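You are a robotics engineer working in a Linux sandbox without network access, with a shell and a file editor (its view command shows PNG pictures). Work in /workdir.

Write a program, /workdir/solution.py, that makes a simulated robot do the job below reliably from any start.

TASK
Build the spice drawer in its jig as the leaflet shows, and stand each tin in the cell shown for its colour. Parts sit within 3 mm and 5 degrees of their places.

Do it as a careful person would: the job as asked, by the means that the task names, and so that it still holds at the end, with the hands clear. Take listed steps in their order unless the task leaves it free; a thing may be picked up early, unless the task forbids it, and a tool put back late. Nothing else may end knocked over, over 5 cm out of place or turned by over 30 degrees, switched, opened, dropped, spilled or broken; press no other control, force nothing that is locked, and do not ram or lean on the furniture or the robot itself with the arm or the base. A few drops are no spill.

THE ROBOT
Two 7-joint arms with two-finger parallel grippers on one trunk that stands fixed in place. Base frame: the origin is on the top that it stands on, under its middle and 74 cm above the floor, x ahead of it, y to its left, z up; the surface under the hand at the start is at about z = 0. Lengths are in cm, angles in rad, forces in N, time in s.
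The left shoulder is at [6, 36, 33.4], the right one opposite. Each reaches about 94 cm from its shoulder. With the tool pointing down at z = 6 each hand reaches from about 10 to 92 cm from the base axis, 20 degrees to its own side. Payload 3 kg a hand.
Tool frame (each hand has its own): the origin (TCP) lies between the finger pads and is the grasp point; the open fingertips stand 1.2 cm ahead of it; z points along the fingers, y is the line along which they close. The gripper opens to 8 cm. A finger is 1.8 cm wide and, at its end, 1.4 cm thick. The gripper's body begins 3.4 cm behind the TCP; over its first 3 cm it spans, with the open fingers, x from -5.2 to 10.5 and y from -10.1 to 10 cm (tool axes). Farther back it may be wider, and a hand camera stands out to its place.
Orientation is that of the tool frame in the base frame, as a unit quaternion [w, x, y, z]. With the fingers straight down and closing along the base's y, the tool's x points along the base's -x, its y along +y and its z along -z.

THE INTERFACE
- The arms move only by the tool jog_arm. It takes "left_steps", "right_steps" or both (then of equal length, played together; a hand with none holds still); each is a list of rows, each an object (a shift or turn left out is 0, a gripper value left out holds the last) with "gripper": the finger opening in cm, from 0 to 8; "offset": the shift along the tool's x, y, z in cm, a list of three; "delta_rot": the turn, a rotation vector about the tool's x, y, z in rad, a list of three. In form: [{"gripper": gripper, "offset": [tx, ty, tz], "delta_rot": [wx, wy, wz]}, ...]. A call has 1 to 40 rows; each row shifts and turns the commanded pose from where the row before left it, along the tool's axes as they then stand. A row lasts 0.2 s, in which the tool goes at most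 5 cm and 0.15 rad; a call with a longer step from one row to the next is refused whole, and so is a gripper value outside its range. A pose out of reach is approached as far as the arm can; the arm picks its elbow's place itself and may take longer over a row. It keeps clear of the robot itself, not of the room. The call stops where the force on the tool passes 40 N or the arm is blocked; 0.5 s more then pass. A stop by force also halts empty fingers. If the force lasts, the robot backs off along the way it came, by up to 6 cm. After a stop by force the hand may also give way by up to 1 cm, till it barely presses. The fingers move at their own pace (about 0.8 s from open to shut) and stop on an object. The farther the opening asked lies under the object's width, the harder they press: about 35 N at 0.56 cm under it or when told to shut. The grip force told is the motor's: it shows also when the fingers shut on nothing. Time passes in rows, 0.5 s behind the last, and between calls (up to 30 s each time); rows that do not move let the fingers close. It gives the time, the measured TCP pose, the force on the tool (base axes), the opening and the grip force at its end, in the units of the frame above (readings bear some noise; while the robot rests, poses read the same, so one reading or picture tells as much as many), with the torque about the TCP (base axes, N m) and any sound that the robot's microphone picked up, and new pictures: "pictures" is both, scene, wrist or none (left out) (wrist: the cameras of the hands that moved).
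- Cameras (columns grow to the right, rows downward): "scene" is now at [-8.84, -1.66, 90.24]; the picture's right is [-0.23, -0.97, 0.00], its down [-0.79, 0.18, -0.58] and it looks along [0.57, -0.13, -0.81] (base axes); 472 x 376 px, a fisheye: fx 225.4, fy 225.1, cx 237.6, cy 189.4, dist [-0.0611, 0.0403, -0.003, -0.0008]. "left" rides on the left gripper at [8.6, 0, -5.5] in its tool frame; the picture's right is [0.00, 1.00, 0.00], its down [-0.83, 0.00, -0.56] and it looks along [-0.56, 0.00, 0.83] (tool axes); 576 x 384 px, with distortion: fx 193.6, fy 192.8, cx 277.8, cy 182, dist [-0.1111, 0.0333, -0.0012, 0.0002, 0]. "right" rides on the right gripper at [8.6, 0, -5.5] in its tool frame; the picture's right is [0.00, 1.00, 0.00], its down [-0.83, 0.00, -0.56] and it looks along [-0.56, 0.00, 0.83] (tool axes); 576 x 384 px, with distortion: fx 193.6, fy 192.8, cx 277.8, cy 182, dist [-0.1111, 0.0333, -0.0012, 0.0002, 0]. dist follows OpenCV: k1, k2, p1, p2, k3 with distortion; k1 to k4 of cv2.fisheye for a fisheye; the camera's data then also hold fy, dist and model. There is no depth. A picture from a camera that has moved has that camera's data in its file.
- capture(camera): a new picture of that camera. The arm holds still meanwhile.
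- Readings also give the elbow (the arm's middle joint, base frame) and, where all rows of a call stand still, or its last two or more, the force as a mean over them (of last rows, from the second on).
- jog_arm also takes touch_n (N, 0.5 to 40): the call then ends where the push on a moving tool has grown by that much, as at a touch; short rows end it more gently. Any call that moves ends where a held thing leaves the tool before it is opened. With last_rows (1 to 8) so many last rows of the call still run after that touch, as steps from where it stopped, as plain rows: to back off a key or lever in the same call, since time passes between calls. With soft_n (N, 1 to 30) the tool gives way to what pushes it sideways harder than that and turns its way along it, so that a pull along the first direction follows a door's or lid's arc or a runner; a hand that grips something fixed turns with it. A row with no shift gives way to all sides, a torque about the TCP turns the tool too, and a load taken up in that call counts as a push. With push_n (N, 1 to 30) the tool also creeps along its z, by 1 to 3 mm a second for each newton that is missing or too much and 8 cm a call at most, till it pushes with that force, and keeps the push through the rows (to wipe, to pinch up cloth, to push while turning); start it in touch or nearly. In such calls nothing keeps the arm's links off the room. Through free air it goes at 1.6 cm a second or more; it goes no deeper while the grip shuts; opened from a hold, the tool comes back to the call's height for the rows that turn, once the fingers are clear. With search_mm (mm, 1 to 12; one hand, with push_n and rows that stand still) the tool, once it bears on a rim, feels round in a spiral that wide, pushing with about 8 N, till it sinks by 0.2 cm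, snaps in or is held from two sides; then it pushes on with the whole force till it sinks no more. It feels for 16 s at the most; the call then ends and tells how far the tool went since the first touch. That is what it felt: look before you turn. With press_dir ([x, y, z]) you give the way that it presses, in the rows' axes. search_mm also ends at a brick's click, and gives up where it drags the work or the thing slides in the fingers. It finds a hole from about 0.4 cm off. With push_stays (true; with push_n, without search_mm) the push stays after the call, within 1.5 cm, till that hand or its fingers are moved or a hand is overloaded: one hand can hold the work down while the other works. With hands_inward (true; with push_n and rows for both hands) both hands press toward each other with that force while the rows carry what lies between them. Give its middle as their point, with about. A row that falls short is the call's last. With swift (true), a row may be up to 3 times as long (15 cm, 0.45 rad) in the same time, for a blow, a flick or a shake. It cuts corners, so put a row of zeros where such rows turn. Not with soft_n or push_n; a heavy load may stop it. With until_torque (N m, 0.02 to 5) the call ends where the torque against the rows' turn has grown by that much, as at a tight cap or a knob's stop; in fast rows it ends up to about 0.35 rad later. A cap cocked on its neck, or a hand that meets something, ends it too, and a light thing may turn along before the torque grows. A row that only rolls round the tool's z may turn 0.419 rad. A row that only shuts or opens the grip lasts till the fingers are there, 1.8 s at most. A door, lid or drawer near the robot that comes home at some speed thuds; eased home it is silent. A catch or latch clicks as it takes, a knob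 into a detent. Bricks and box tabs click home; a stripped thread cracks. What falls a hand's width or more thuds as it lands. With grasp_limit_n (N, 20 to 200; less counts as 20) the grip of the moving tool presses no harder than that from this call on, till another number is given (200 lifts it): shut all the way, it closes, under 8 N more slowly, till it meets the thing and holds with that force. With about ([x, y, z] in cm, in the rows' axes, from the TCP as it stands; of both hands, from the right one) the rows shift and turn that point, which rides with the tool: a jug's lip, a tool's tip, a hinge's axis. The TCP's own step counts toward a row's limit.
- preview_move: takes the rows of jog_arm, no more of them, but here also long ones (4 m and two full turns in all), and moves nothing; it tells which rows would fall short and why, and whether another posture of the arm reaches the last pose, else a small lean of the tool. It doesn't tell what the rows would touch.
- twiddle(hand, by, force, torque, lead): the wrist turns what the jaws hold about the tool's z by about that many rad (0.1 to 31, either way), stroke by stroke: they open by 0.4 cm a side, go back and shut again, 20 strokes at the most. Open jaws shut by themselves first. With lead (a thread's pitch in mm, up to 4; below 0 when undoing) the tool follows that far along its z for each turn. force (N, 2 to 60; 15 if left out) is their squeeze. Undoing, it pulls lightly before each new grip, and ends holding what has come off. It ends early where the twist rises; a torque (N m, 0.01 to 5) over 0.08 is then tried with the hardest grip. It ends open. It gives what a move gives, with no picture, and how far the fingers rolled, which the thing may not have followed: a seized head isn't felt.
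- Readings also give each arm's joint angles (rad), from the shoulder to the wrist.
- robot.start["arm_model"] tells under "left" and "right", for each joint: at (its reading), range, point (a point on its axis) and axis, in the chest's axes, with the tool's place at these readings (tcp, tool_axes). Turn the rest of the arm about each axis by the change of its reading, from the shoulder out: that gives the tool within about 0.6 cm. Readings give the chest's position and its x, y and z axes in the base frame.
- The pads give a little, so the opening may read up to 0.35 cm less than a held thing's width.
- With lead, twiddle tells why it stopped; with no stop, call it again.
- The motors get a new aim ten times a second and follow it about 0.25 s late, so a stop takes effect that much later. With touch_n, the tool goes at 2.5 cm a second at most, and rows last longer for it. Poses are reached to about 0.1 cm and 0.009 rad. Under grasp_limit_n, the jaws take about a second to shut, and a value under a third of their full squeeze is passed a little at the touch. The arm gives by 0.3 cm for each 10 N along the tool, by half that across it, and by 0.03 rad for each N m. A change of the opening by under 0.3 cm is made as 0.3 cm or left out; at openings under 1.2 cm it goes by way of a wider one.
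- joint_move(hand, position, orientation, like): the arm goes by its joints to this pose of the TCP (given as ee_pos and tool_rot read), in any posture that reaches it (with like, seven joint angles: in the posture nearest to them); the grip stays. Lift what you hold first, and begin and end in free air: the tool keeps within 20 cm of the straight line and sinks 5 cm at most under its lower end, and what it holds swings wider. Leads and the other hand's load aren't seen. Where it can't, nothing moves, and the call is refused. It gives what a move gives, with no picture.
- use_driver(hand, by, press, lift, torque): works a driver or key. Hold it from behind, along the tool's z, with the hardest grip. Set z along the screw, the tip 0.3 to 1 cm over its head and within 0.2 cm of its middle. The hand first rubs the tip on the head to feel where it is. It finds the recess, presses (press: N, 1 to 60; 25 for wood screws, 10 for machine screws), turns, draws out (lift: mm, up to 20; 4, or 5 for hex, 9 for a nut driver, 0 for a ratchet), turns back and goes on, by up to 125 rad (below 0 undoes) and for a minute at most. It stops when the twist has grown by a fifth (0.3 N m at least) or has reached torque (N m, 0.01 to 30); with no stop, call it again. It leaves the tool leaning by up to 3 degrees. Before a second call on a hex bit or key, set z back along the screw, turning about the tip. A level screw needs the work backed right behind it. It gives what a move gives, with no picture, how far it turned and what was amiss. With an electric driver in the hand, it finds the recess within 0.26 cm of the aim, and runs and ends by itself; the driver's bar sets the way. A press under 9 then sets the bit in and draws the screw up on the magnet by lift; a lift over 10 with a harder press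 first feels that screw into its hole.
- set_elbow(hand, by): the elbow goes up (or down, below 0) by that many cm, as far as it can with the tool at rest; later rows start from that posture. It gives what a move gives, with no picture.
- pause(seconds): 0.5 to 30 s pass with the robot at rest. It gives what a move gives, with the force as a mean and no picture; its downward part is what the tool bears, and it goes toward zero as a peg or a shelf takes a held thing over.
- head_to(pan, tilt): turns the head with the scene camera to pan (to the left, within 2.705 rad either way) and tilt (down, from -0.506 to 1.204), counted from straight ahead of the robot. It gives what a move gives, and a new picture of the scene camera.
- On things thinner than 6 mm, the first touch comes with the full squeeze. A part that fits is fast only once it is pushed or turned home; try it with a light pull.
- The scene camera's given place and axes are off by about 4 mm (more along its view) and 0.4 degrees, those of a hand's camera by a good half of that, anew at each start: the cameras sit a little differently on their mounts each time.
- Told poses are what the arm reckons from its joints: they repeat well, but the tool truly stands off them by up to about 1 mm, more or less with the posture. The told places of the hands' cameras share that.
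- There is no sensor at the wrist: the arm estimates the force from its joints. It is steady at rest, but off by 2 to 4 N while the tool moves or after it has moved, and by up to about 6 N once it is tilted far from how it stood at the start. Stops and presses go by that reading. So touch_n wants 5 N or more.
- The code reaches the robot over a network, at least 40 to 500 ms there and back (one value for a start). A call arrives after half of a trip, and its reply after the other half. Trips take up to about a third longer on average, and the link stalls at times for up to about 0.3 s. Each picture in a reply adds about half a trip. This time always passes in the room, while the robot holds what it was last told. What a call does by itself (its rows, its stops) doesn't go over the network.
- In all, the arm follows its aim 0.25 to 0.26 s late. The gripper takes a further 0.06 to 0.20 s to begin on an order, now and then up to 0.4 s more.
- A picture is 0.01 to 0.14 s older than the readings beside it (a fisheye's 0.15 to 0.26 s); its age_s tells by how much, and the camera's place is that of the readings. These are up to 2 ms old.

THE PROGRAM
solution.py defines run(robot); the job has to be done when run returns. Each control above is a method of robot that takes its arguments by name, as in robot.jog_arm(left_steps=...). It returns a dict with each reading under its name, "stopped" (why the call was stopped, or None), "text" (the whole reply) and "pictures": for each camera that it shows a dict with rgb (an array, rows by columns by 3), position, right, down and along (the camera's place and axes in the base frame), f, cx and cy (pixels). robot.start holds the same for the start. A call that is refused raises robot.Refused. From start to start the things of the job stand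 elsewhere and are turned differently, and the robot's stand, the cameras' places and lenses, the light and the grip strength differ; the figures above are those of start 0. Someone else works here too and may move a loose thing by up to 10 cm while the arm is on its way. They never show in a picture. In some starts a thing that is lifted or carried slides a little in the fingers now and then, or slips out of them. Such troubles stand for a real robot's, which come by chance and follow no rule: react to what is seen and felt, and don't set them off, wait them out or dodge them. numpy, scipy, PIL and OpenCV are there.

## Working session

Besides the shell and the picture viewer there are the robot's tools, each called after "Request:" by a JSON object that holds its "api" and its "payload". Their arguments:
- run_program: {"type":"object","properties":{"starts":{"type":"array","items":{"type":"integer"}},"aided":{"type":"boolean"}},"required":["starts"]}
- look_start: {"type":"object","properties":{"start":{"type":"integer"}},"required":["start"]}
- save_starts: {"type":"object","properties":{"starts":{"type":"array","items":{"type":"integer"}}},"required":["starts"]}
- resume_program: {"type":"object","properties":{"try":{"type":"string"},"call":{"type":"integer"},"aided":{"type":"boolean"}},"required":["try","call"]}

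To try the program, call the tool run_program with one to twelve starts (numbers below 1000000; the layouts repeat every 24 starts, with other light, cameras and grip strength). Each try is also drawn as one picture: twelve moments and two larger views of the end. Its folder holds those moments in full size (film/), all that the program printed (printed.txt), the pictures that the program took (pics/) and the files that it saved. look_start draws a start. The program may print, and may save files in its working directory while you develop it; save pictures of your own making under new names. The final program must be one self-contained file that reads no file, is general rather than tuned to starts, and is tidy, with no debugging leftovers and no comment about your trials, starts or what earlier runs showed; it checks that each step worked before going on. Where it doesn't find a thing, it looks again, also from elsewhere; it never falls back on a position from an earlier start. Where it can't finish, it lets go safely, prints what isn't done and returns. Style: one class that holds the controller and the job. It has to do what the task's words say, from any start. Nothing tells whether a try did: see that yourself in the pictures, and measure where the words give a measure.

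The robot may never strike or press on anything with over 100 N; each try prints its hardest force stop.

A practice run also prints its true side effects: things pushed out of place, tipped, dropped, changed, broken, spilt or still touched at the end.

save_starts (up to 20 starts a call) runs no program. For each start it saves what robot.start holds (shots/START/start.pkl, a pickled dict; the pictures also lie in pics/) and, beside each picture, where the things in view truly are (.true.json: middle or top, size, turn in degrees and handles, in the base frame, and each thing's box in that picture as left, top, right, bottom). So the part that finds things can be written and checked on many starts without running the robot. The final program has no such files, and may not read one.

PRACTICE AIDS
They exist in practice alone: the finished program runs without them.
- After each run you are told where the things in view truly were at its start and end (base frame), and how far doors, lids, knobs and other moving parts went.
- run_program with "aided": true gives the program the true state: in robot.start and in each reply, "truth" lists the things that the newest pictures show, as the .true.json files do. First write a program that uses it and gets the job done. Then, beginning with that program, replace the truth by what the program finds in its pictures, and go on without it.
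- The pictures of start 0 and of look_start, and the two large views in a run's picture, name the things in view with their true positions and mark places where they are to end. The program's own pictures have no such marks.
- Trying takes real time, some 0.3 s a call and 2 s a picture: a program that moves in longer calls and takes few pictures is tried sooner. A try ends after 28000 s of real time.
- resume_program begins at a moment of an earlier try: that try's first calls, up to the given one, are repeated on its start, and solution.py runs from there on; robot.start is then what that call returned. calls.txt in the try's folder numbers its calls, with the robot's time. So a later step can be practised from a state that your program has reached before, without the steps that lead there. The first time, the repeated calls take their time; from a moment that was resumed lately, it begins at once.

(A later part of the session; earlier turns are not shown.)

```bash
cd /workdir && ./mk.sh dev/spy.py && cp -r src tmp/src_ctx16 && cat src/g_job.py
```

```text
# ---------------------------------------------------------------- the job

SEATED = (0.04, 0.04, 0.02, 0.004, 0.001, 0.002)
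RACKED = (0.3, 0.1, 0.03, 0.02, 0, 0.003)
HELD = (0.12, 0.01, 0.1, 0.001, 0.002, 0.001)
HELD_BY_END = (0.3, 0.2, 0.3, 0.02, 0.03, 0.01)
NUDGES = [(0, 0), (0, 0), (0.08, 0), (-0.08, 0), (0, 0.08), (0, -0.08)]
ROOMY, TIGHT = Record(slack=1.8, gap=0.5), Record(slack=0.8, gap=0.1)
HANDOVER = downward((37.5, 5, 29), 1.9, np.pi / 2)
LOOKOUTS = [(0, 0), (-6, 5), (0, -20), (0, 20), (-18, 0), (14, 0), (-14, -30), (10, -38)]
SIDES = [(1.8, -11, -0.1), (1.8, 4, -0.1), (11, 11, -0.6), (11, -4, -0.6)]
MOST_STEPS = 20


class Job:
    """The controller and the job. A step that goes wrong raises RuntimeError, and leaves noted what is where."""

    def __init__(self, robot):
        self.robot, self.now = robot, robot.start
        self.left, self.right = self.hands = [make_hand(robot.start, name) for name in ('left', 'right')]
        self.jig, self.page, self.discs, self.fixtures = None, None, None, []
        self.boards = make_boards()
        self.tins = [make_tin(f'tin for cell {k + 1}', cell) for k, cell in enumerate(CELLS)]

    # ------------------------------------------------------------ what is where

    def tool(self, hand):
        w, *axis = self.now[hand.name + '_tool_rot']
        return pose(self.now[hand.name + '_ee_pos'], Rotation.from_quat([*axis, w]).as_rotvec())

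    def width(self, hand):
        return self.now[hand.name + '_width']

    def joints(self, hand):
        return self.now[hand.name + '_joint angles']

    def holder(self, thing):
        return next((hand for hand in self.hands if hand.load is thing), None)

    def pose_of(self, thing):
        hand = self.holder(thing)
        return self.tool(hand) @ relative(thing.frame) if hand else world(thing.frame)

    def put(self, thing, frame, hand=None):
        """Note where a thing is now: in the room, or in that hand."""
        if self.holder(thing):
            self.holder(thing).load = None
        if hand:
            hand.load = thing
        thing.frame = frame

    def lose(self, thing, why):
        thing.lost, thing.done, thing.astray = self.pose_of(thing), False, True
        self.put(thing, None)
        raise RuntimeError(f'the {thing.name} {why}')

    def scenery(self, *spared):
        """The frames of all that is known to stand about."""
        spared += (self.left.load, self.right.load)
        frames = [thing.frame for thing in self.boards + self.tins if not any(thing is other for other in spared)]
        return [frame for frame in [self.jig, self.page, *self.fixtures, *frames] if frame]

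    def built(self):
        return [self.jig] + [board.frame for board in self.boards if board.done]

    def loose_tins(self):
        return [tin for tin in self.tins if tin.frame and not (tin.done or self.holder(tin))]

    def obstacles(self, *spared, spacing=1.5):
        """Points on the robot's trunk and on the scenery; the leaflet gets a wider berth."""
        clouds = [surface(np.reshape(MAST, (-1, 3, 2))), column((0, 0, 0), (-4, 0, 40), 4)]
        clouds += [column((6, y, 0), (6, y, 33), 7) for y in (-36, 36)]
        for frame in self.scenery(*spared):
            blocks = frame.shape.blocks + np.multiply((-0.6, 0.6), spacing * (frame is self.page))
            clouds.append(carry(world(frame), TIN_SURFACE if frame.shape is TIN else surface(blocks, spacing)))
        return np.concatenate(clouds)

    def room(self, hand):
        """The boxes that a hand and its load fill."""
        room = hand_room(self.width(hand))
        if hand.load:
            (start, end), ys, zs = bounds(surface(hand.load.shape.blocks, 99))
            cuts, held = np.linspace(start, end, int((end - start) / 6) + 2), relative(hand.load.frame)
            room = np.r_[room, [bounds(carry(held, grid(xs, ys, zs))) for xs in zip(cuts, cuts[1:])]]
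        return room

    # ------------------------------------------------------------ moving

    def jog(self, hand, rows, **options):
        """Play the rows as far as the arm reaches. Tells whether nothing stopped it."""
        hand.parked = False
        for first in range(0, len(rows), 40):
            self.now = self.robot.jog_arm(**{hand.name + '_steps': rows[first:first + 40]}, **options)
            dropped = 'left the tool' in str(self.now['stopped'])
            for each in self.hands:
                if each.load and (self.width(each) < 0.3 or each is hand and dropped):
                    self.lose(each.load, 'has slipped out of the fingers')
            if self.now['stopped'] or 'out of reach' in self.now['text']:
                break
        return not self.now['stopped']

    def move(self, hand, *poses, step=4.5, **options):
        return self.jog(hand, rows_through([self.tool(hand), *poses], step), **options)

    def slide(self, hand, by, step=2.0, **options):
        return self.move(hand, shifted(self.tool(hand), by), step=step, **options)

    def to_height(self, hand, z, step=2.0, **options):
        return self.slide(hand, (0, 0, z - self.tool(hand)[2, 3]), step, **options)

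    def grip(self, hand, opening):
        self.jog(hand, [{'gripper': float(min(opening, 8))}])
        return self.width(hand)

    def release(self, hand, opening, lift=5):
        self.grip(hand, opening)
        self.move(hand, raised(self.tool(hand), lift), step=1.5)

    def let_go(self, hand):
        """Lower what a hand holds till it rests on something, and leave it there."""
        self.to_height(hand, 2, 0.3, touch_n=8)
        hand.load.lost = self.pose_of(hand.load)
        self.put(hand.load, None)
        self.release(hand, self.width(hand) + 1.5, 8)

    def can_follow(self, hand, poses, slack):
        """Whether the arm reaches the last of these poses, misses no more than a few high ones by that slack, and
        keeps its wrist off the leaflet and the drawer."""
        poses = [self.tool(hand)] + poses[::-(len(poses) // 41 + 1)][::-1]
        for frame, blocks, berth in ((self.page, PAGE.blocks, 14), (self.jig, FULL_DRAWER.blocks, 12.5)):
            gaps = [gap_to(carry(T, [WRIST]), blocks, world(frame)) if frame else berth for T in poses]
            if min(gaps) < min(berth, gaps[0] - 0.5):
                return False
        try:
            text = self.robot.preview_move(**{hand.name + '_steps': rows_through(poses, 400, 7)})['text']
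        except self.robot.Refused:
            return False
        miss = re.search(r'fall short: row ([\d, ]+).*?short by ([\d.]+) cm', text)
        if miss and float(miss[2]) < slack:
            rows = [int(row) for row in miss[1].split(',')]
            return len(rows) < 2.5 * slack and all(poses[row][2, 3] > 13 for row in rows) and rows[-1] < len(poses) - 2
        return 'fall short' not in text

    def other(self, hand):
        return self.right if hand is self.left else self.left

    def leads(self, hand, room, cloud):
        """How a way may begin: at once; from an awkward pose by going back the way that the hand came; and where the
        hand cannot rise, by levelling it or by a step outward."""
        tool = self.tool(hand)
        yield []
        if strain(hand, tool) > 0.4 or abs(self.joints(hand)[4]) > 1.6:
            back = list(takewhile(lambda T: clearance(cloud, room, T) > 0.1, hand.trail[::-1]))
            yield from (back[:len(back) * k // 3] for k in (1, 2) if len(back) > 5)
        if tool[2, 3] < 14 and not self.can_follow(hand, [shifted(tool, (0, 0, z)) for z in (3, 6, 9)], 1):
            stop = polar(hand, tool)
            steps = [from_polar(hand, *stop + by) for by in ((0, 0, 1, 0, 0, -stop[5]), (3, 0, 4, 0, 0, 0))]
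            yield from ([T] for T in steps if clearance(cloud, room, T) > 0.1)

    def way_to(self, hand, goal, height=CRUISE, tries=12, then=(), slack=1.2):
        """A clear way to the goal that the arm can follow, and from which it can go on to more poses. Or None."""
        room, cloud, other = self.room(hand), self.obstacles(), self.other(hand)
        if other.load:
            cloud = np.r_[cloud, carry(self.tool(other), surface(self.room(other)))]
        for lead in self.leads(hand, room, cloud):
            for way in islice(ways(hand, lead[-1] if lead else self.tool(hand), goal, room, cloud, height), tries):
                if self.can_follow(hand, [*lead, *way, *then], slack):
                    hand.stuck = False
                    return lead + way
        hand.stuck = True
        return None

    def make_room_for(self, hand):
        other = self.other(hand)
        if self.jig and not other.parked and not other.load:
            self.park(other)

    def pursue(self, hand, way):
        """Go along a way; where the arm falls short of a pose, on with the next ones. Tells whether it got there."""
        hand.trail, rest = [], way
        while rest:
            if not self.move(hand, *rest):
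                raise RuntimeError(f'the {hand.name} arm was stopped on its way')
            misses = np.array([apart(self.tool(hand), T) for T in rest]) / (0.3, 0.02)
            arrived = misses[-1].max() < 1 or len(rest) == 1
            rest = [] if arrived else rest[misses.sum(1).argmin() + 2:] or rest[-1:]
        hand.trail = way
        return misses[-1].max() < 1.8

    def follow(self, hand, way):
        if not way:
            raise RuntimeError(f'the {hand.name} hand finds no way')
        if not self.pursue(hand, way):
            hand.stuck = True
            raise RuntimeError(f'the {hand.name} hand does not get to its goal')

    def travel(self, hand, goal, height=CRUISE):
        self.make_room_for(hand)
        self.follow(hand, self.way_to(hand, goal, height))

    def unwind(self, hand, goal):
        """Raise a hand well over everything, if need be with its wrist straightened, and bring it to a goal by the
        arm's joints, in its first posture."""
        room, cloud = self.room(hand), self.obstacles()
        self.move(hand, *next(ways(hand, self.tool(hand), goal, room, cloud, goal[2, 3]), []))
        stop = polar(hand, self.tool(hand))
        if stop[2] < 25:
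            rise = sweep(hand, [stop, np.r_[stop[:2], 30, 0, 1.0, 0]])
            self.move(hand, *takewhile(lambda T: clearance(cloud, room, T) > 0.5, rise))
        if self.tool(hand)[2, 3] < 25:
            raise RuntimeError(f'the {hand.name} hand cannot get away')
        turn = np.roll(Rotation.from_matrix(goal[:3, :3]).as_quat(), 1)
        self.now = self.robot.joint_move(hand=hand.name, position=goal[:3, 3].tolist(), orientation=turn.tolist(),
                                         like=hand.posture)
        hand.trail = []
        if self.now['stopped']:
            raise RuntimeError(f'the {hand.name} arm was stopped on its way')

    def park(self, hand):
        """Move a hand out to its own side, with the upper arm untwisted."""
        if hand.parked:
            return
        goal, height = downward((30, 62 * hand.side, 35), 0.5 * hand.side), CRUISE if self.page else 33
        way = self.way_to(hand, goal, height) or self.way_to(hand, goal, height, slack=8)
        arrived = way and self.pursue(hand, way)
        if not arrived or abs(self.joints(hand)[0] - self.joints(hand)[2]) > 1.6:
            self.unwind(hand, shifted(goal, (0, 0, 7)))
        hand.parked = True

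    def approach(self, hand, thing, grip, opening):
        """Bring the open hand over a grip that wasn't tried on the thing yet. Tells whether it got there."""
        if any(each is hand and np.all(np.less(apart(grip, T), (0.5, 0.1))) for each, T in thing.tried):
            return False
        thing.tried.append((hand, grip))
        self.make_room_for(hand)
        way = self.way_to(hand, raised(grip, 5), tries=2, then=[grip])
        if way:
            self.grip(hand, opening)
            self.follow(hand, way)
        return bool(way)

    def clasp(self, hand, thing, grip, width, before=None):
        """Feel down into a grip and shut the fingers; gives the pose in which they shut. A thing that sits cocked in
        them is eased off its support. If they don't find the thing there, back off; it is lost."""
        opening, start = self.width(hand), self.tool(hand)
        before = raised(grip, 2.3) if before is None else before
        if self.move(hand, before, step=0.5, touch_n=10):
            self.move(hand, grip, step=0.5, touch_n=10)
        if apart(self.tool(hand), grip)[0] < 0.4:
            excess, shut = self.grip(hand, 0) - width, self.tool(hand)
            if 0.15 < excess < 1.2 and self.now[hand.name + '_wrist_force'][2] > 7:
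                self.slide(hand, (0, 0, 1.2), 0.2)
            if abs(self.width(hand) - width) < 0.35 and apart(shut, grip)[0] < 0.7:
                return shut
        self.grip(hand, opening)
        self.move(hand, shifted(self.tool(hand), (before - grip)[:3, 3]), start, step=1)
        if self.holder(thing):
            raise RuntimeError(f'the {hand.name} hand does not get hold of the {thing.name}')
        return self.lose(thing, 'is not between the fingers')

    def take(self, hand, thing, grip, width, held, before=None):
        """Clasp a thing that is to sit in the hand like that, and note how it does."""
        short = (inverse(self.clasp(hand, thing, grip, width, before)) @ grip)[:3, 3] * (1, 0, 1)
        self.put(thing, make_frame(shifted(held, short), shape=thing.shape), hand)

    def shove(self, thing, hands, stroke, cloud):
        """Move a thing aside by a stroke of shut fingers, if one of these hands has room for it. It is lost then."""
        for hand, first in islice(pokes(hands, stroke, cloud), 6):
            if self.approach(hand, thing, first, 0):
                self.move(hand, raised(first, 1.5), step=0.5, touch_n=10)
                if not self.move(hand, raised(first, -0.8 * stroke.on_top), step=0.12, touch_n=8) and stroke.on_top:
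                    self.slide(hand, (0, 0, -0.2))
                end = shifted(self.tool(hand), stroke.by)
                any(self.move(hand, end, step=0.3, touch_n=14) for _ in range(3))
                self.slide(hand, (0, 0, 0.3) - 0.3 * stroke.by / np.linalg.norm(stroke.by))
                self.slide(hand, (0, 0, 5), 1)
                self.lose(thing, 'has been moved aside')

    # ------------------------------------------------------------ looking

    def look(self, hand, error=ARM_JITTER):
        picture = self.robot.capture(camera=hand.name)['pictures'][hand.name]
        tool = make_frame(told_pose(picture) @ inverse(hand.told), play=make_play(error),
                          shape=gripper_shape(max(self.width(hand), 0.1)))
        return make_view(picture, make_frame(hand.mount.local, tool, hand.mount.play), tool)

    def look_from(self, hand, goal, height=CRUISE):
        self.travel(hand, goal, height)
        return self.look(hand, ARM_ERROR)

    def look_around(self, point):
        """Views down on a place from four sides, by the hand that gets there more easily."""
        def effort(hand):
            costs = [next(viewpoints(hand, point, side, cloud), [9])[0] for side in SIDES]
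            return sum(costs) + 0.3 * hand.parked + abs(polar(hand, pose(point))[0] - 45) / 20

        cloud, views = self.obstacles(), []
        hand = min(self.hands, key=effort)
        self.make_room_for(hand)
        self.grip(hand, 0)
        for side in SIDES:
            goals = islice(viewpoints(hand, point, side, cloud), 0, 30, 5)
            if way := next(filter(None, (self.way_to(hand, goal, 21, 2) for _, goal in goals)), None):
                self.follow(hand, way)
                views.append(self.look(hand, ARM_ERROR))
        return views

    def stage(self, views, bodies, tin_shape=TIN):
        """Have the views match these bodies; the rest of the scenery only hides them."""
        screens = [frame for frame in self.scenery() if not any(frame is body for body in bodies)]
        for view in views:
            view.bodies = [facing(view, body, tin_shape) if body.shape is TIN else body for body in bodies]
            view.screens = screens + ([view.tool] if view.tool else [])

    def at_jig(self, x, y, z, yaw=0.0, pitch=0.0):
        return downward((*carry(world(self.jig), (x, y, 0))[:2], z), yaw_of(world(self.jig)) + yaw, pitch)

    def miss_tins(self, views, point):
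        """Note as lost the loose tins around a point that no longer show where they were."""
        for tin in self.loose_tins():
            if np.linalg.norm(world(tin.frame)[:2, 3] - point) < 16:
                self.stage(views, [tin.frame])
                if match_tin(views, tin, world(tin.frame) @ middle_of(tin))[0] < 0.25:
                    tin.lost, tin.frame = world(tin.frame), None

    def match_around(self, thing, point):
        """The likeliest pose of a lost thing around a point on the table, and how sure it is."""
        views, front = self.look_around((*point, 0)), make_frame(pose(), self.jig, shape=FRONT)
        if len(views) < 2:
            return thing.lost, 0.0
        self.miss_tins(views, point)
        self.stage(views, [])
        for view in views:
            view.screens = [front, make_frame(pose(), shape=TRUNK)] + view.screens
        wooden = [front] + [board.frame for board in self.boards if board.frame]
        homes = [] if thing.shape is TIN else [thing.lane, world(self.jig) @ thing.seated]
        return best_match(views, thing, np.r_[point, 3], wooden, homes)

    def locate(self, thing):
        """Look for a lost thing where it was lost, and then farther off. A far or doubtful find gets a closer look."""
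        matches = []
        for offset in LOOKOUTS:
            point = thing.lost[:2, 3] + offset
            T, merit = self.match_around(thing, point)
            middle = (T @ middle_of(thing))[:2, 3]
            if merit > LIKELY and np.linalg.norm(middle - point) > (9 if merit > SURE else 3):
                closer, again = self.match_around(thing, middle)
                agrees = np.linalg.norm((closer @ middle_of(thing))[:2, 3] - middle) < 2
                if again > (min(SURE, merit) if agrees else 0):
                    T, merit = closer, again
            matches.append((T, merit))
            if merit > SURE:
                break
        else:
            thing.steps += MOST_STEPS // 3
        T, merit = max(matches, key=lambda match: match[1])
        if merit < FAIR:
            raise RuntimeError(f'the {thing.name} is not found')
        self.put(thing, make_frame(tidied(T) if thing.shape is TIN else T, shape=thing.shape))

    # ------------------------------------------------------------ the survey

    def overview(self, aside):
        """Views of the whole table: by the head, with both arms out of its way, and by the hands from high up."""
        self.park(self.right)
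        self.park(self.left)
        picture = self.robot.capture(camera='scene')['pictures']['scene']
        views = [make_view(picture, make_frame(told_pose(picture), play=make_play(HEAD_ERROR)))]
        for hand, places in ((self.right, [(38, -48), (56, -42), (54, -12), (33, -15)]), (self.left, [(33, 10)])):
            self.park(self.other(hand))
            self.grip(hand, 0)
            for x, y in places:
                views.append(self.look_from(hand, downward((x - abs(aside) / 3, y + aside, 33), 0, -0.44), 33))
        return views

    def find_jig(self, views):
        jig = make_frame(pose((30, 5, 0)), play=make_play((1, 1, 0, 0, 0, 0.05)), shape=DRAWER)
        views = [views[0], *views[-2:]]
        self.jig, self.page, self.fixtures = None, None, []
        for board in self.boards:
            board.frame = None
        self.stage(views, [jig])
        search(views, jig, offsets_of(span(14, 0.6), span(35, 0.6), yaw=span(0.18, 0.06)), 1.6)
        search(views[1:], jig, offsets_of(span(2, 0.25), span(2, 0.25), yaw=span(0.06, 0.02)))
        fit(views[1:], [jig.play])
        if found_share(jig) < 0.45:
            raise RuntimeError('the jig is not found')
        rebase(jig)
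        self.jig, self.fixtures = jig, [make_frame(pose(), jig, shape=shape) for shape in (RACK, FITTINGS)]
        for board in self.boards:
            self.rack(board, board.racked[0, 3])

    def find_leaflet(self, views):
        foot = make_frame(world(self.jig) @ pose((25, 0, 0)), play=make_play((1, 1, 0, 0, 0, 0.05)))
        self.page = make_frame(pose(turn=(0, PAGE_LEAN, 0)), foot, make_play((0, 0, 0.3, 0, 0.02, 0)), PAGE)
        self.stage(views, [self.page])
        search(views, self.page, offsets_of(span(6, 0.5), span(6, 0.5), yaw=span(0.15, 0.025)), 2, foot)
        fit(views, [foot.play, self.page.play], (8, 6, 4, 3, 2))
        if found_share(self.page) < 0.4:
            raise RuntimeError('the leaflet is not found')

    def read_leaflet(self, views):
        foot = self.page.parent
        close = self.look_from(self.left, downward(carry(world(foot), (-6, -11, 15)), yaw_of(world(foot)), 0.26))
        self.stage(views + [close], [self.page])
        fit(views + [close], [foot.play, self.page.play])
        self.discs = disc_colours(close, self.page)

    def calibrate(self, views):
        """Find how the cameras sit on their mounts from how the drawer looks from several sides."""
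        close = []
        for hand, places in ((self.right, [(10, -14, 14, 0.3), (9, -6, 14, 1.57), (12, -8, 20, 0.9, -0.17)]),
                             (self.left, [(10, -14, 14), (9, -2, 14, 0.87), (14, 0, 22, 0, -0.17), (9, 6, 14, -1.57)])):
            self.grip(hand, 8)
            goals = [self.at_jig(*place) for place in places]
            close += [self.look_from(hand, goal) for goal in goals if strain(hand, goal) < 0.9]
        wrists = views[1:] + close
        self.stage(views + close, [self.jig])
        for view in close:
            rebase(self.jig)
            supposed = self.jig.local
            search([view], self.jig, offsets_of(span(0.7, 0.1), span(0.7, 0.1), span(0.4, 0.1)), 1.0)
            view.tool.play.off[:3] = (supposed - self.jig.local)[:3, 3] @ view.tool.local[:3, :3]
            self.jig.local = supposed
        mounts = [self.left.mount, self.right.mount]
        fit(wrists, [frame.play for frame in [self.jig] + mounts + [view.tool for view in wrists]], (4, 3, 3, 2))
        if found_share(self.jig) < 0.5:
            raise RuntimeError('the drawer does not look as it should')
        fit(views[:1], [views[0].camera.play])
        rebase(self.jig, (0.15, 0.15, 0.07, 0.002, 0.002, 0.004))
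        for hand in self.hands:
            hand.mount = make_frame(relative(hand.mount), play=make_play((0.08, 0.04, 0.04, 0.0015, 0.0015, 0.0015)))

    def find_tins(self, views):
        """Find the tins, and tell by their colours which is which."""
        self.stage(views, [])
        feet, scores = tin_map(views, np.arange(-6, 76, 0.4), np.arange(-68, 40, 0.4))
        for frame, taken in ((self.jig, [(-4, 22, -19, 19, -1, 1), (-8, 23, 19, 46, -1, 1)]),
                             (self.page.parent, [(-1, 18, -22, 22, -1, 1)]),
                             (make_frame(pose()), [(-9, 8, -7, 7, -1, 1)] + mirrored((-9, 13, 27, 45, -1, 1)))):
            scores[within(carry(inverse(world(frame)), feet), np.reshape(taken, (-1, 3, 2)))] = 0
        guesses = peaks(feet, scores, len(self.tins) + 2)
        frames = [make_frame(pose(foot), play=make_play((0.5, 0.5, 0, 0, 0, 0)), shape=TIN) for foot, _ in guesses]
        self.stage(views[1:], frames)
        fit(views[1:], [frame.play for frame in frames])
        merits = [score + found_share(*[v.bodies[k] for v in views[1:]]) / 2 for k, (_, score) in enumerate(guesses)]
        frames = [frames[k] for k in np.argsort(merits)[::-1][:len(self.tins)] if merits[k] > 0.55]
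        if len(frames) < len(self.tins):
            raise RuntimeError('not all tins are found')
        self.stage(views, frames)
        seen, shown = tints([[tin_colour(view, frame) for frame in frames] for view in views]), tints([self.discs])
        if np.isnan(seen).any():
            raise RuntimeError('not all tins show their colour')
        for tin, choice in zip(self.tins, linear_sum_assignment(((shown[:, None] - seen) ** 2).sum(-1))[1]):
            tin.frame = frames[choice]
            for view in views[1:]:
                note_colours(view, tin)

    def survey(self, aside):
        views = self.overview(aside)
        self.find_jig(views)
        self.find_leaflet(views)
        self.calibrate(views)
        self.read_leaflet(views)
        self.find_tins(views)
```

Request:
{"api": "run_program", "payload": {"starts": [149,173]}}

```text
start 149: the program ran to its end; ended at 1104 s after 616 calls; force stops 0; side effects: none; picture: runs/067_start149/film.png
truly, at the start (base frame, cm): drawer side middle [37.1, 23.5, 3.2], turned 0.0 degrees; drawer side middle [37.1, 27.2, 3.2], turned 0.0 degrees; drawer back middle [37.5, 30.9, 3.2], turned 0.0 degrees; long divider middle [37.5, 34.6, 2.4], turned 0.0 degrees; long divider middle [37.5, 38.3, 2.4], turned 0.0 degrees; short divider middle [29.0, 42.0, 2.4], turned 0.0 degrees; short divider middle [29.0, 45.7, 2.4], turned 0.0 degrees; short divider middle [45.9, 42.0, 2.4], turned 0.0 degrees; short divider middle [45.9, 45.7, 2.4], turned 0.0 degrees; paprika tin middle [24.6, -23.5, 3.5], turned 174.0 degrees; sage tin middle [50.2, -25.2, 3.5], turned -146.0 degrees; pepper tin middle [7.1, -12.6, 3.5], turned -89.0 degrees; mace tin middle [25.2, -36.3, 3.5], turned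 -158.0 degrees; juniper tin middle [40.1, -43.1, 3.5], turned 139.0 degrees; salt tin middle [38.9, -19.9, 3.5], turned -80.0 degrees; cloves tin middle [18.1, -9.6, 3.5], turned 18.0 degrees
truly, at the end (base frame, cm): drawer side middle [39.5, 17.3, 3.4], turned 0.0 degrees; drawer side middle [39.5, -13.3, 3.4], turned 0.0 degrees; drawer back middle [47.5, 1.9, 3.4], turned -90.0 degrees; long divider middle [41.2, 1.9, 2.6], turned -90.0 degrees; long divider middle [35.2, 1.9, 2.6], turned -90.0 degrees; short divider middle [40.6, 4.9, 2.6], turned 0.0 degrees; short divider middle [40.6, 10.9, 2.6], turned 0.0 degrees; short divider middle [40.6, -7.0, 2.6], turned 0.0 degrees; short divider middle [40.6, -1.0, 2.6], turned 0.0 degrees; paprika tin middle [44.2, 14.0, 4.3], turned 135.0 degrees; sage tin middle [44.3, 7.9, 4.3], turned -106.0 degrees; turmeric tin middle [44.3, 1.9, 4.3], turned -16.0 degrees; pepper tin middle [44.2, -4.0, 4.3], turned 91.0 degrees; mace tin middle [44.3, -10.0, 4.3], turned -117.0 degrees; juniper tin middle [38.3, 14.0, 4.3], turned -150.0 degrees; salt tin middle [38.2, 8.0, 4.3], turned -49.0 degrees
END|9|10|cpu 114|

start 173: the program ran to its end; ended at 1344 s after 733 calls; force stops 0; side effects: none; picture: runs/067_start173/film.png
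truly, at the start (base frame, cm): drawer side middle [37.1, 23.5, 3.2], turned 0.0 degrees; drawer side middle [37.1, 27.2, 3.2], turned 0.0 degrees; drawer back middle [37.5, 30.9, 3.2], turned 0.0 degrees; long divider middle [37.5, 34.6, 2.4], turned 0.0 degrees; long divider middle [37.5, 38.3, 2.4], turned 0.0 degrees; short divider middle [29.0, 42.0, 2.4], turned 0.0 degrees; short divider middle [29.0, 45.7, 2.4], turned 0.0 degrees; short divider middle [45.9, 42.0, 2.4], turned 0.0 degrees; short divider middle [45.9, 45.7, 2.4], turned 0.0 degrees; paprika tin middle [24.6, -23.5, 3.5], turned 174.0 degrees; sage tin middle [50.2, -25.2, 3.5], turned -146.0 degrees; turmeric tin middle [18.3, -37.5, 3.5], turned -5.0 degrees; pepper tin middle [7.1, -12.6, 3.5], turned -89.0 degrees; mace tin middle [25.2, -36.3, 3.5], turned -158.0 degrees; juniper tin middle [40.1, -43.1, 3.5], turned 139.0 degrees; salt tin middle [38.9, -19.9, 3.5], turned -80.0 degrees
truly, at the end (base frame, cm): drawer side middle [39.5, 17.3, 3.4], turned 0.0 degrees; drawer side middle [39.7, -13.3, 3.4], turned 0.0 degrees; drawer back middle [47.6, 1.9, 3.4], turned -90.0 degrees; long divider middle [41.2, 1.9, 2.6], turned -90.0 degrees; long divider middle [35.2, 2.0, 2.6], turned -90.0 degrees; short divider middle [40.7, 5.0, 2.6], turned 0.0 degrees; short divider middle [40.6, 10.9, 2.6], turned 0.0 degrees; short divider middle [40.8, -7.0, 2.6], turned 0.0 degrees; short divider middle [40.7, -1.0, 2.6], turned 0.0 degrees; paprika tin middle [44.2, 14.1, 4.3], turned 134.0 degrees; sage tin middle [44.2, 7.9, 4.3], turned -110.0 degrees; turmeric tin middle [44.1, 1.9, 4.3], turned -11.0 degrees; pepper tin middle [44.4, -4.1, 4.3], turned 93.0 degrees; mace tin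 middle [44.2, -10.0, 4.3], turned -128.0 degrees; juniper tin middle [38.2, 14.1, 4.3], turned -150.0 degrees; salt tin middle [38.2, 8.1, 4.3], turned -50.0 degrees
END|9|10|cpu 166||#234 short 2 has slipped out of the f|#463 right hand does not get to its g|#621 tin 9 has slipped out of the fin|#642 tin 9 has slipped out of the fin
```

```bash
cd /workdir && ls runs/067_start173 | head -20; cat dev/ends.py; cat runs/067_start173/printed.txt | tail -20; cat src/h_boards.py
```

```text
calls.txt
film
film.png
log.pkl
pics
printed.txt
solution.py
trace.txt
"""ends.py RUNPREFIX: the drawer's cells as the last hand picture of each try shows them"""
import sys,glob,json,re; A=sys.argv; sys.argv=['x']
exec(open('/workdir/dev/ft.py').read())
ims=[]
for d in sorted(glob.glob(f'/workdir/runs/{A[1]}_start*'),key=lambda d:int(d.split('start')[1])):
    s=int(d.split('start')[1]); jx,jy=JJ(s)
    fs=sorted((f for f in glob.glob(d+'/pics/*.png') if 'scene' not in f),key=lambda f:int(os.path.basename(f).split('_')[0]))
    v=make_view(p:=load(fs[-1]),make_frame(told_pose(p)))
    im=plane(v,(jx+21,jy+19,6.5),(0,-0.1,0),(-0.1,0,0),380,240)
    cv2.putText(im,str(s),(3,16),0,.6,(0,255,255),2); ims.append(im)
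mont(ims,4,0.85)
END|9|10|cpu 166||#234 short 2 has slipped out of the f|#463 right hand does not get to its g|#621 tin 9 has slipped out of the fin|#642 tin 9 has slipped out of the fin
    # ------------------------------------------------------------ boards: from the rack into the drawer

    def rack(self, board, x):
        """Suppose the board to stand upright in its lane, that far along."""
        self.put(board, make_frame(pose((x, *board.racked[1:3, 3])), self.jig, make_play(RACKED), board.shape))
        board.lane, board.astray, board.balks = world(board.frame), False, 0

    def grip_pose(self, board, along, pitch=0.0):
        T = self.pose_of(board)
        return downward(carry(T, (along, 0, board.height - 0.6)), yaw_of(T), pitch)

    def sight_racked(self, board, along, pitch=0.0):
        """Hover over a board in the rack and see where it stands. Gives the pose to grip it in."""
        hand = self.left
        self.grip(hand, board.thick + 1.4)
        self.travel(hand, shifted(self.grip_pose(board, along, pitch), (0, 0, 4.5)), 14)
        view, x = self.look(hand), relative(board.frame)[0, 3]
        for reach in (1.5, 10):
            self.rack(board, x)
            self.stage([view], [board.frame])
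            search([view], board.frame, offsets_of(y=span(0.25, 0.05)), 1.0)
            view.bodies = [make_frame(pose(), board.frame, shape=crosswise(board.shape))]
            search([view], view.bodies[0], offsets_of(x=span(reach, 0.05)), 1.0, board.frame, reach / 3)
            view.bodies = [board.frame]
            fit([view], [board.frame.play])
            if found_share(board.frame) > 0.45:
                return self.grip_pose(board, along, pitch)
        self.rack(board, x)
        return self.lose(board, 'is not in its lane')

    def draw_out(self, board):
        """Slide a board that stands too near the shoulder along its lane till the upright hand reaches it."""
        hand, along = self.left, min(board.half - 1.4, 6.5)
        lane = world(board.frame)[:3, 0]
        start = carry(world(board.frame), (board.grip, 0, 0))
        by = next(d for d in np.arange(0, 60, 0.5) if np.linalg.norm((start + d * lane)[:2] - hand.shoulder) > 31)
        if by < 0.6:
            return
        radius = polar(hand, self.grip_pose(board, along))[0]
        self.clasp(hand, board, self.sight_racked(board, along, -0.05 * max(32 - radius, 0)), board.thick)
        before = self.tool(hand)[:3, 3]
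        slid = self.slide(hand, by * lane + (0, 0, 0.1), 0.5, touch_n=15)
        board.frame.local = board.frame.local @ pose(((self.tool(hand)[:3, 3] - before) @ lane, 0, 0))
        self.release(hand, board.thick + 1.4, 4)
        if not slid:
            raise RuntimeError(f'the {board.name} sticks in its lane')

    def take_board(self, board):
        hand = self.left
        self.draw_out(board)
        self.clasp(hand, board, self.sight_racked(board, board.grip), board.thick)
        x, _, z = carry(inverse(self.tool(hand)), world(board.frame)[:3, 3])
        self.put(board, make_frame(pose((x, 0, z), (0, np.pi, 0)), play=make_play(HELD), shape=board.shape), hand)
        board.lane, board.astray = self.pose_of(board), True
        view = self.look(hand)
        self.sight_held(hand, [view], [])
        board.marks = top_marks(board, view)
        self.to_height(hand, 12, 1.5)

    def sight_held(self, hand, views, built):
        """Measure the thing in the hand and what is built in the same pictures."""
        held = hand.load.frame
        self.stage(views, built)
        for view in views:
            view.bodies.append(make_frame(held.local, view.tool, held.play, held.shape))
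        fit(views, [frame.play for frame in [held, hand.mount] + built + [view.tool for view in views]], (5, 4, 3, 2))

    def sits_level(self, board, view):
        """Whether the board is still level in the fingers. Notes how far it has slid down in them. On every fourth
        try the picture isn't asked, and touch alone decides."""
        if board.tries % 4 == 0:
            return True
        along, down, tilt = slip_of(board.marks, view)
        if abs(down - board.marks.slid) > 0.15:
            board.frame.local = shifted(board.frame.local, (0, 0, down - board.marks.slid))
            board.marks.slid = down
        return abs(along) < 0.22 and -0.25 < down < 0.65 and abs(tilt) < (0.035 if board.half > 10 else 0.135)

    def hosts(self, board):
        """The boards in the drawer that this one crosses."""
        return [host for host in self.boards if host.done and abs(host.seated[:3, 0] @ board.seated[:3, 0]) < 0.5]

    def slot_pose(self, board):
        """Where a board has to stand to meet the slots of those that it crosses."""
        nominal, crossings = world(self.jig) @ board.seated, []
        for host in self.hosts(board):
            point = np.array([carry(inverse(board.seated), host.seated[:3, 3])[0], 0, 3])
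            moved = inverse(nominal) @ world(host.frame) @ inverse(host.seated) @ board.seated
            crossings.append((point[0], *(carry(moved, point) - point)[:2]))
        if len(crossings) < 2:
            return nominal
        along, dx, dy = np.transpose(crossings)
        yaw, y = np.polyfit(along, dy, 1)
        return nominal @ pose((dx.mean(), y, 0), (0, 0, yaw))

    def over_slot(self, board, foot, nudge=(0, 0)):
        """The tool pose that holds the board's foot at that height, in line with its slots."""
        return self.slot_pose(board) @ pose((*nudge, foot - FLOOR)) @ inverse(relative(board.frame))

    def line_up(self, board, foot, nudge, views):
        """Bring the board's foot to that height, in line with its slots. Gives the shift that is still missing, or
        None where the board has moved in the fingers."""
        hand, ends = self.left, grid((-board.half, board.half), [0], [0])
        for tries in range(4):
            views = views + [self.look(hand)]
            if not self.sits_level(board, views[-1]):
                return None
            self.sight_held(hand, views, self.built())
            tool, goal = world(views[-1].tool), self.over_slot(board, foot, nudge)
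            miss = carry(goal @ relative(board.frame), ends) - carry(tool @ relative(board.frame), ends)
            if tries == 3 or np.all(np.abs(miss) < (0.08, 0.08, 0.25)):
                return miss.mean(0)
            above = shifted(goal, (0, 0, 0.7))
            self.jog(hand, rows_through([tool, above], 0.7) + rows_through([above, goal], 0.18))

    def enter(self, board, entry, nudge, views):
        """Line the board up over its slots and start it in them. Tells whether it went in level."""
        hand, miss = self.left, self.line_up(board, entry + 0.35, nudge, views)
        if miss is None:
            return False
        held = relative(board.frame)
        hover = shifted(self.tool(hand), miss * (0.6, 0.6, 1)) @ held
        way = [hover @ pose((x, 0, z), (0, pitch, 0)) @ inverse(held) for x, z, pitch in board.way_in]
        return self.move(hand, *way, step=0.13, touch_n=15) and self.sits_level(board, self.look(hand))

    def insert(self, board, nudge):
        """Lower the board through its slots as far as it goes freely. Tells whether it has entered them all."""
        hand, views = self.left, []
        hover = self.over_slot(board, board.entries[0][0] + 1.2, (board.entries[0][1], 0))
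        if board.half > 12:
            self.travel(hand, hover @ pose((7, 0, 0)), 15)
            views = [self.look(hand)]
            self.move(hand, hover)
        else:
            self.travel(hand, hover, 15)
        for k, (entry, shift) in enumerate(board.entries):
            if k and not self.to_height(hand, self.over_slot(board, entry + 0.35)[2, 3], 0.2, touch_n=12):
                return False
            if not self.enter(board, entry, np.add(nudge, (shift, 0)), views):
                return False
        end = self.over_slot(board, FLOOR + board.drop)[2, 3]
        self.to_height(hand, end, 0.2, touch_n=12)
        return self.tool(hand)[2, 3] < end + 0.6 or self.sits_level(board, self.look(hand))

    def ease_out(self, board):
        """Draw the held board out of its slots. It is levelled first, or it would jam and take other boards along."""
        hand, start = self.left, self.tool(self.left)
        ends = carry(relative(board.frame), grid((-board.half, board.half), [0], [0])) * (1, 0, 0)
        for force in (7, 9, 12):
            tilt = slip_of(board.marks, self.look(hand))[2]
            high = max(ends, key=lambda end: end[0] * tilt)
            self.move(hand, start @ pose(high, (0, -1.1 * tilt, 0)) @ pose(-high), step=0.1, touch_n=10)
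            if self.to_height(hand, 14, 0.3, touch_n=force):
                return
        self.move(hand, start, step=0.1, touch_n=10)
        self.let_go(hand)

    def press_home(self, board):
        """Press on a board with shut fingers, and feel whether its top is down where it belongs."""
        hand = self.left
        top = self.grip_pose(board, board.grip) @ pose((0, 0, -1.8))
        self.grip(hand, 0)
        if apart(self.tool(hand), top)[0] > 6 or apart(self.tool(hand), top)[1] > 0.1:
            self.travel(hand, shifted(top, (0, 0, 5)), 12)
        self.move(hand, shifted(top, (0, 0, 3)), shifted(top, (0, 0, 0.5)), step=0.4, touch_n=12)
        for force in (12, 28):
            touched = not self.to_height(hand, top[2, 3] - 0.3 - force / 20, 0.12, touch_n=force)
            seated = touched and -0.6 < self.tool(hand)[2, 3] - top[2, 3] < 0.25
            if seated or not touched:
                break
        self.to_height(hand, 11)
        if not seated:
            self.lose(board, 'does not sit in its place')

    def seat(self, board):
        """Let go of a board that stands in its slots, and press it home."""
        held = self.holder(board)
        self.put(board, make_frame(board.seated, self.jig, make_play(SEATED), board.shape))
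        if held:
            self.release(held, board.thick + 1.2, 11 - self.tool(held)[2, 3])
        self.press_home(board)
        board.done = True

    def mount_board(self, board):
        """Bring a board one step on: into its slots or, if it has gone astray, back to its lane."""
        if board.astray:
            return self.fetch_back(board)
        self.take_board(board)
        board.tries += 1
        if not self.insert(board, NUDGES[(board.tries - 1) % len(NUDGES)]):
            self.ease_out(board)
            raise RuntimeError(f'the {board.name} does not go into its slots')
        return self.seat(board)

    # ------------------------------------------------------------ boards: back to the rack

    def pick_up(self, board):
        """Take a board from where it has fallen or, if the hand has no room there, shove it into the open."""
        hand, T, cloud = self.left, world(board.frame), self.obstacles(board, spacing=0.7)
        for grip in islice(board_grips(hand, board, T, cloud), 40):
            if self.approach(hand, board, grip.pose, grip.opening):
                self.take(hand, board, grip.pose, grip.width, grip.held)
                self.move(hand, raised(self.tool(hand), 4), step=0.4)
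                return board.tried.clear()
        for stroke in board_strokes(hand, board, T, cloud, carry(world(self.jig), (9, 0, 0))):
            self.shove(board, [hand], stroke, cloud)
        board.tried.clear()
        return self.lose(board, 'lies where no hand can take it')

    def pass_right(self, board):
        """Give the board's end to the right hand, which turns it upright."""
        left, right, held = self.left, self.right, relative(board.frame)
        roll = min((np.pi / 2, -np.pi / 2, np.pi), key=lambda roll: (
            HANDOVER @ pose(turn=(0, 0, roll)) @ inverse(held @ end_hold(board)))[2, 2])
        grip = HANDOVER @ pose(turn=(0, 0, roll))
        self.travel(left, grip @ inverse(held @ end_hold(board)), 27)
        self.grip(right, end_opening(board))
        self.travel(right, HANDOVER @ pose((0, 0, -7)), 27)
        right.rolled = True
        self.move(right, self.tool(right) @ pose(turn=(0, 0, roll / 2)), grip @ pose((0, 0, -7)))
        self.clasp(right, board, grip, board.thick, grip @ pose((0, 0, -4)))
        self.put(board, make_frame(inverse(end_hold(board)), shape=board.shape), right)
        self.release(left, self.width(left) + 2, 7)
        self.unroll(right)

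    def unroll(self, hand):
        """Turn a hand back about its fingers, after it was turned to take a board's end."""
        if hand.rolled:
            tool = self.tool(hand)
            roll = wrap(turn_of(inverse(HANDOVER) @ tool)[2] - 0.8) + 0.8
            self.move(hand, *[tool @ pose(turn=(0, 0, -roll * part)) for part in (0.5, 1)])
            hand.rolled = False

    def pass_left(self, board):
        """See how the right hand holds the board, and take it over by its top."""
        left, right = self.left, self.right
        self.grip(left, board.thick + 3)
        hover = shifted(self.grip_pose(board, min(board.grip, 0)), (0, 0, 5))
        views = [self.look_from(left, hover @ pose((0, y, z)), 27) for y, z in ((9, -2), (0, 0))]
        end = make_frame(self.pose_of(board) @ pose(end_hold(board)[:3, 3]), play=make_play(HELD_BY_END))
        body = make_frame(pose(-end_hold(board)[:3, 3]), end, shape=board.shape)
        self.stage(views, [body])
        offsets = offsets_of(span(0.6, 0.2), span(0.3, 0.15), span(0.9, 0.15), pitch=span(0.2, 0.01) - 0.1)
        search(views, body, offsets, 1.3, end)
        fit(views, [end.play])
        board.frame.local = inverse(self.tool(right)) @ world(body)
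        local = downward((min(board.grip, 0), 0, board.height - 0.6))
        self.take(left, board, world(body) @ local, board.thick, inverse(local))
        self.grip(right, end_opening(board))
        self.move(right, self.tool(right) @ pose((0, 0, -7)), step=2)

    def put_back(self, board):
        """Stand the held board in its lane again, which levels it."""
        hand, lane = self.left, board.lane
        self.make_room_for(hand)
        if self.tool(hand)[2, 3] < 14:
            self.to_height(hand, 14, 0.4)
        goals = [lane @ pose((along, 0, 0)) @ inverse(relative(board.frame)) for along in (0, 2, 4, 6, 9)]
        for goal in sorted(goals, key=lambda T: max(strain(hand, T), 0.3))[:3]:
            if way := self.way_to(hand, shifted(goal, (0, 0, 6.5)), then=[goal]):
                break
        self.follow(hand, way)

        def lower(aside):
            over = shifted(goal, aside * lane[:3, 1])
            self.move(hand, shifted(over, (0, 0, self.tool(hand)[2, 3] - over[2, 3] + 0.6)), step=0.3)
            touched = not self.move(hand, shifted(over, (0, 0, -1)), step=0.2, touch_n=10)
            height = self.tool(hand)[2, 3] - over[2, 3]
            if height > 0.5 and not touched:
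                raise RuntimeError(f'the {hand.name} hand does not reach down to the rack')
            return height

        heights = {}
        for aside in (0, 0.15, -0.15, 0.3, -0.3):
            heights[aside] = lower(aside)
            if heights[aside] < max(0.5, max(heights.values()) - 0.8):
                break
            self.to_height(hand, goal[2, 3] + heights[aside] + 1.2, 0.4)
        else:
            if lower(min(heights, key=heights.get)) > max(heights.values()) - 0.8:
                raise RuntimeError(f'the {board.name} does not go into its lane')
        self.rack(board, (inverse(world(self.jig)) @ self.pose_of(board))[0, 3])
        self.release(hand, board.thick + 1.2)

    def fetch_back(self, board):
        """Bring a board back to its lane, unless it has fallen right into its slots. If that keeps failing, put it
        down to take it anew."""
        board.balks = board.balks + 1 if self.holder(board) else 0
        if board.balks > 3:
            return self.let_go(self.holder(board))
        if not self.holder(board):
            offs = [inverse(world(self.jig) @ board.seated) @ world(board.frame) @ twin for twin in board.twins]
            if any(np.abs(off[:3, 3]).max() < 0.6 and np.linalg.norm(turn_of(off)) < 0.2 for off in offs):
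                return self.seat(board)
            self.pick_up(board)
        if self.left.load and relative(board.frame)[2, 2] > -0.75:
            self.pass_right(board)
        if self.right.load:
            self.pass_left(board)
        self.put_back(board)
        for host in self.hosts(board):
            self.press_home(host)
```

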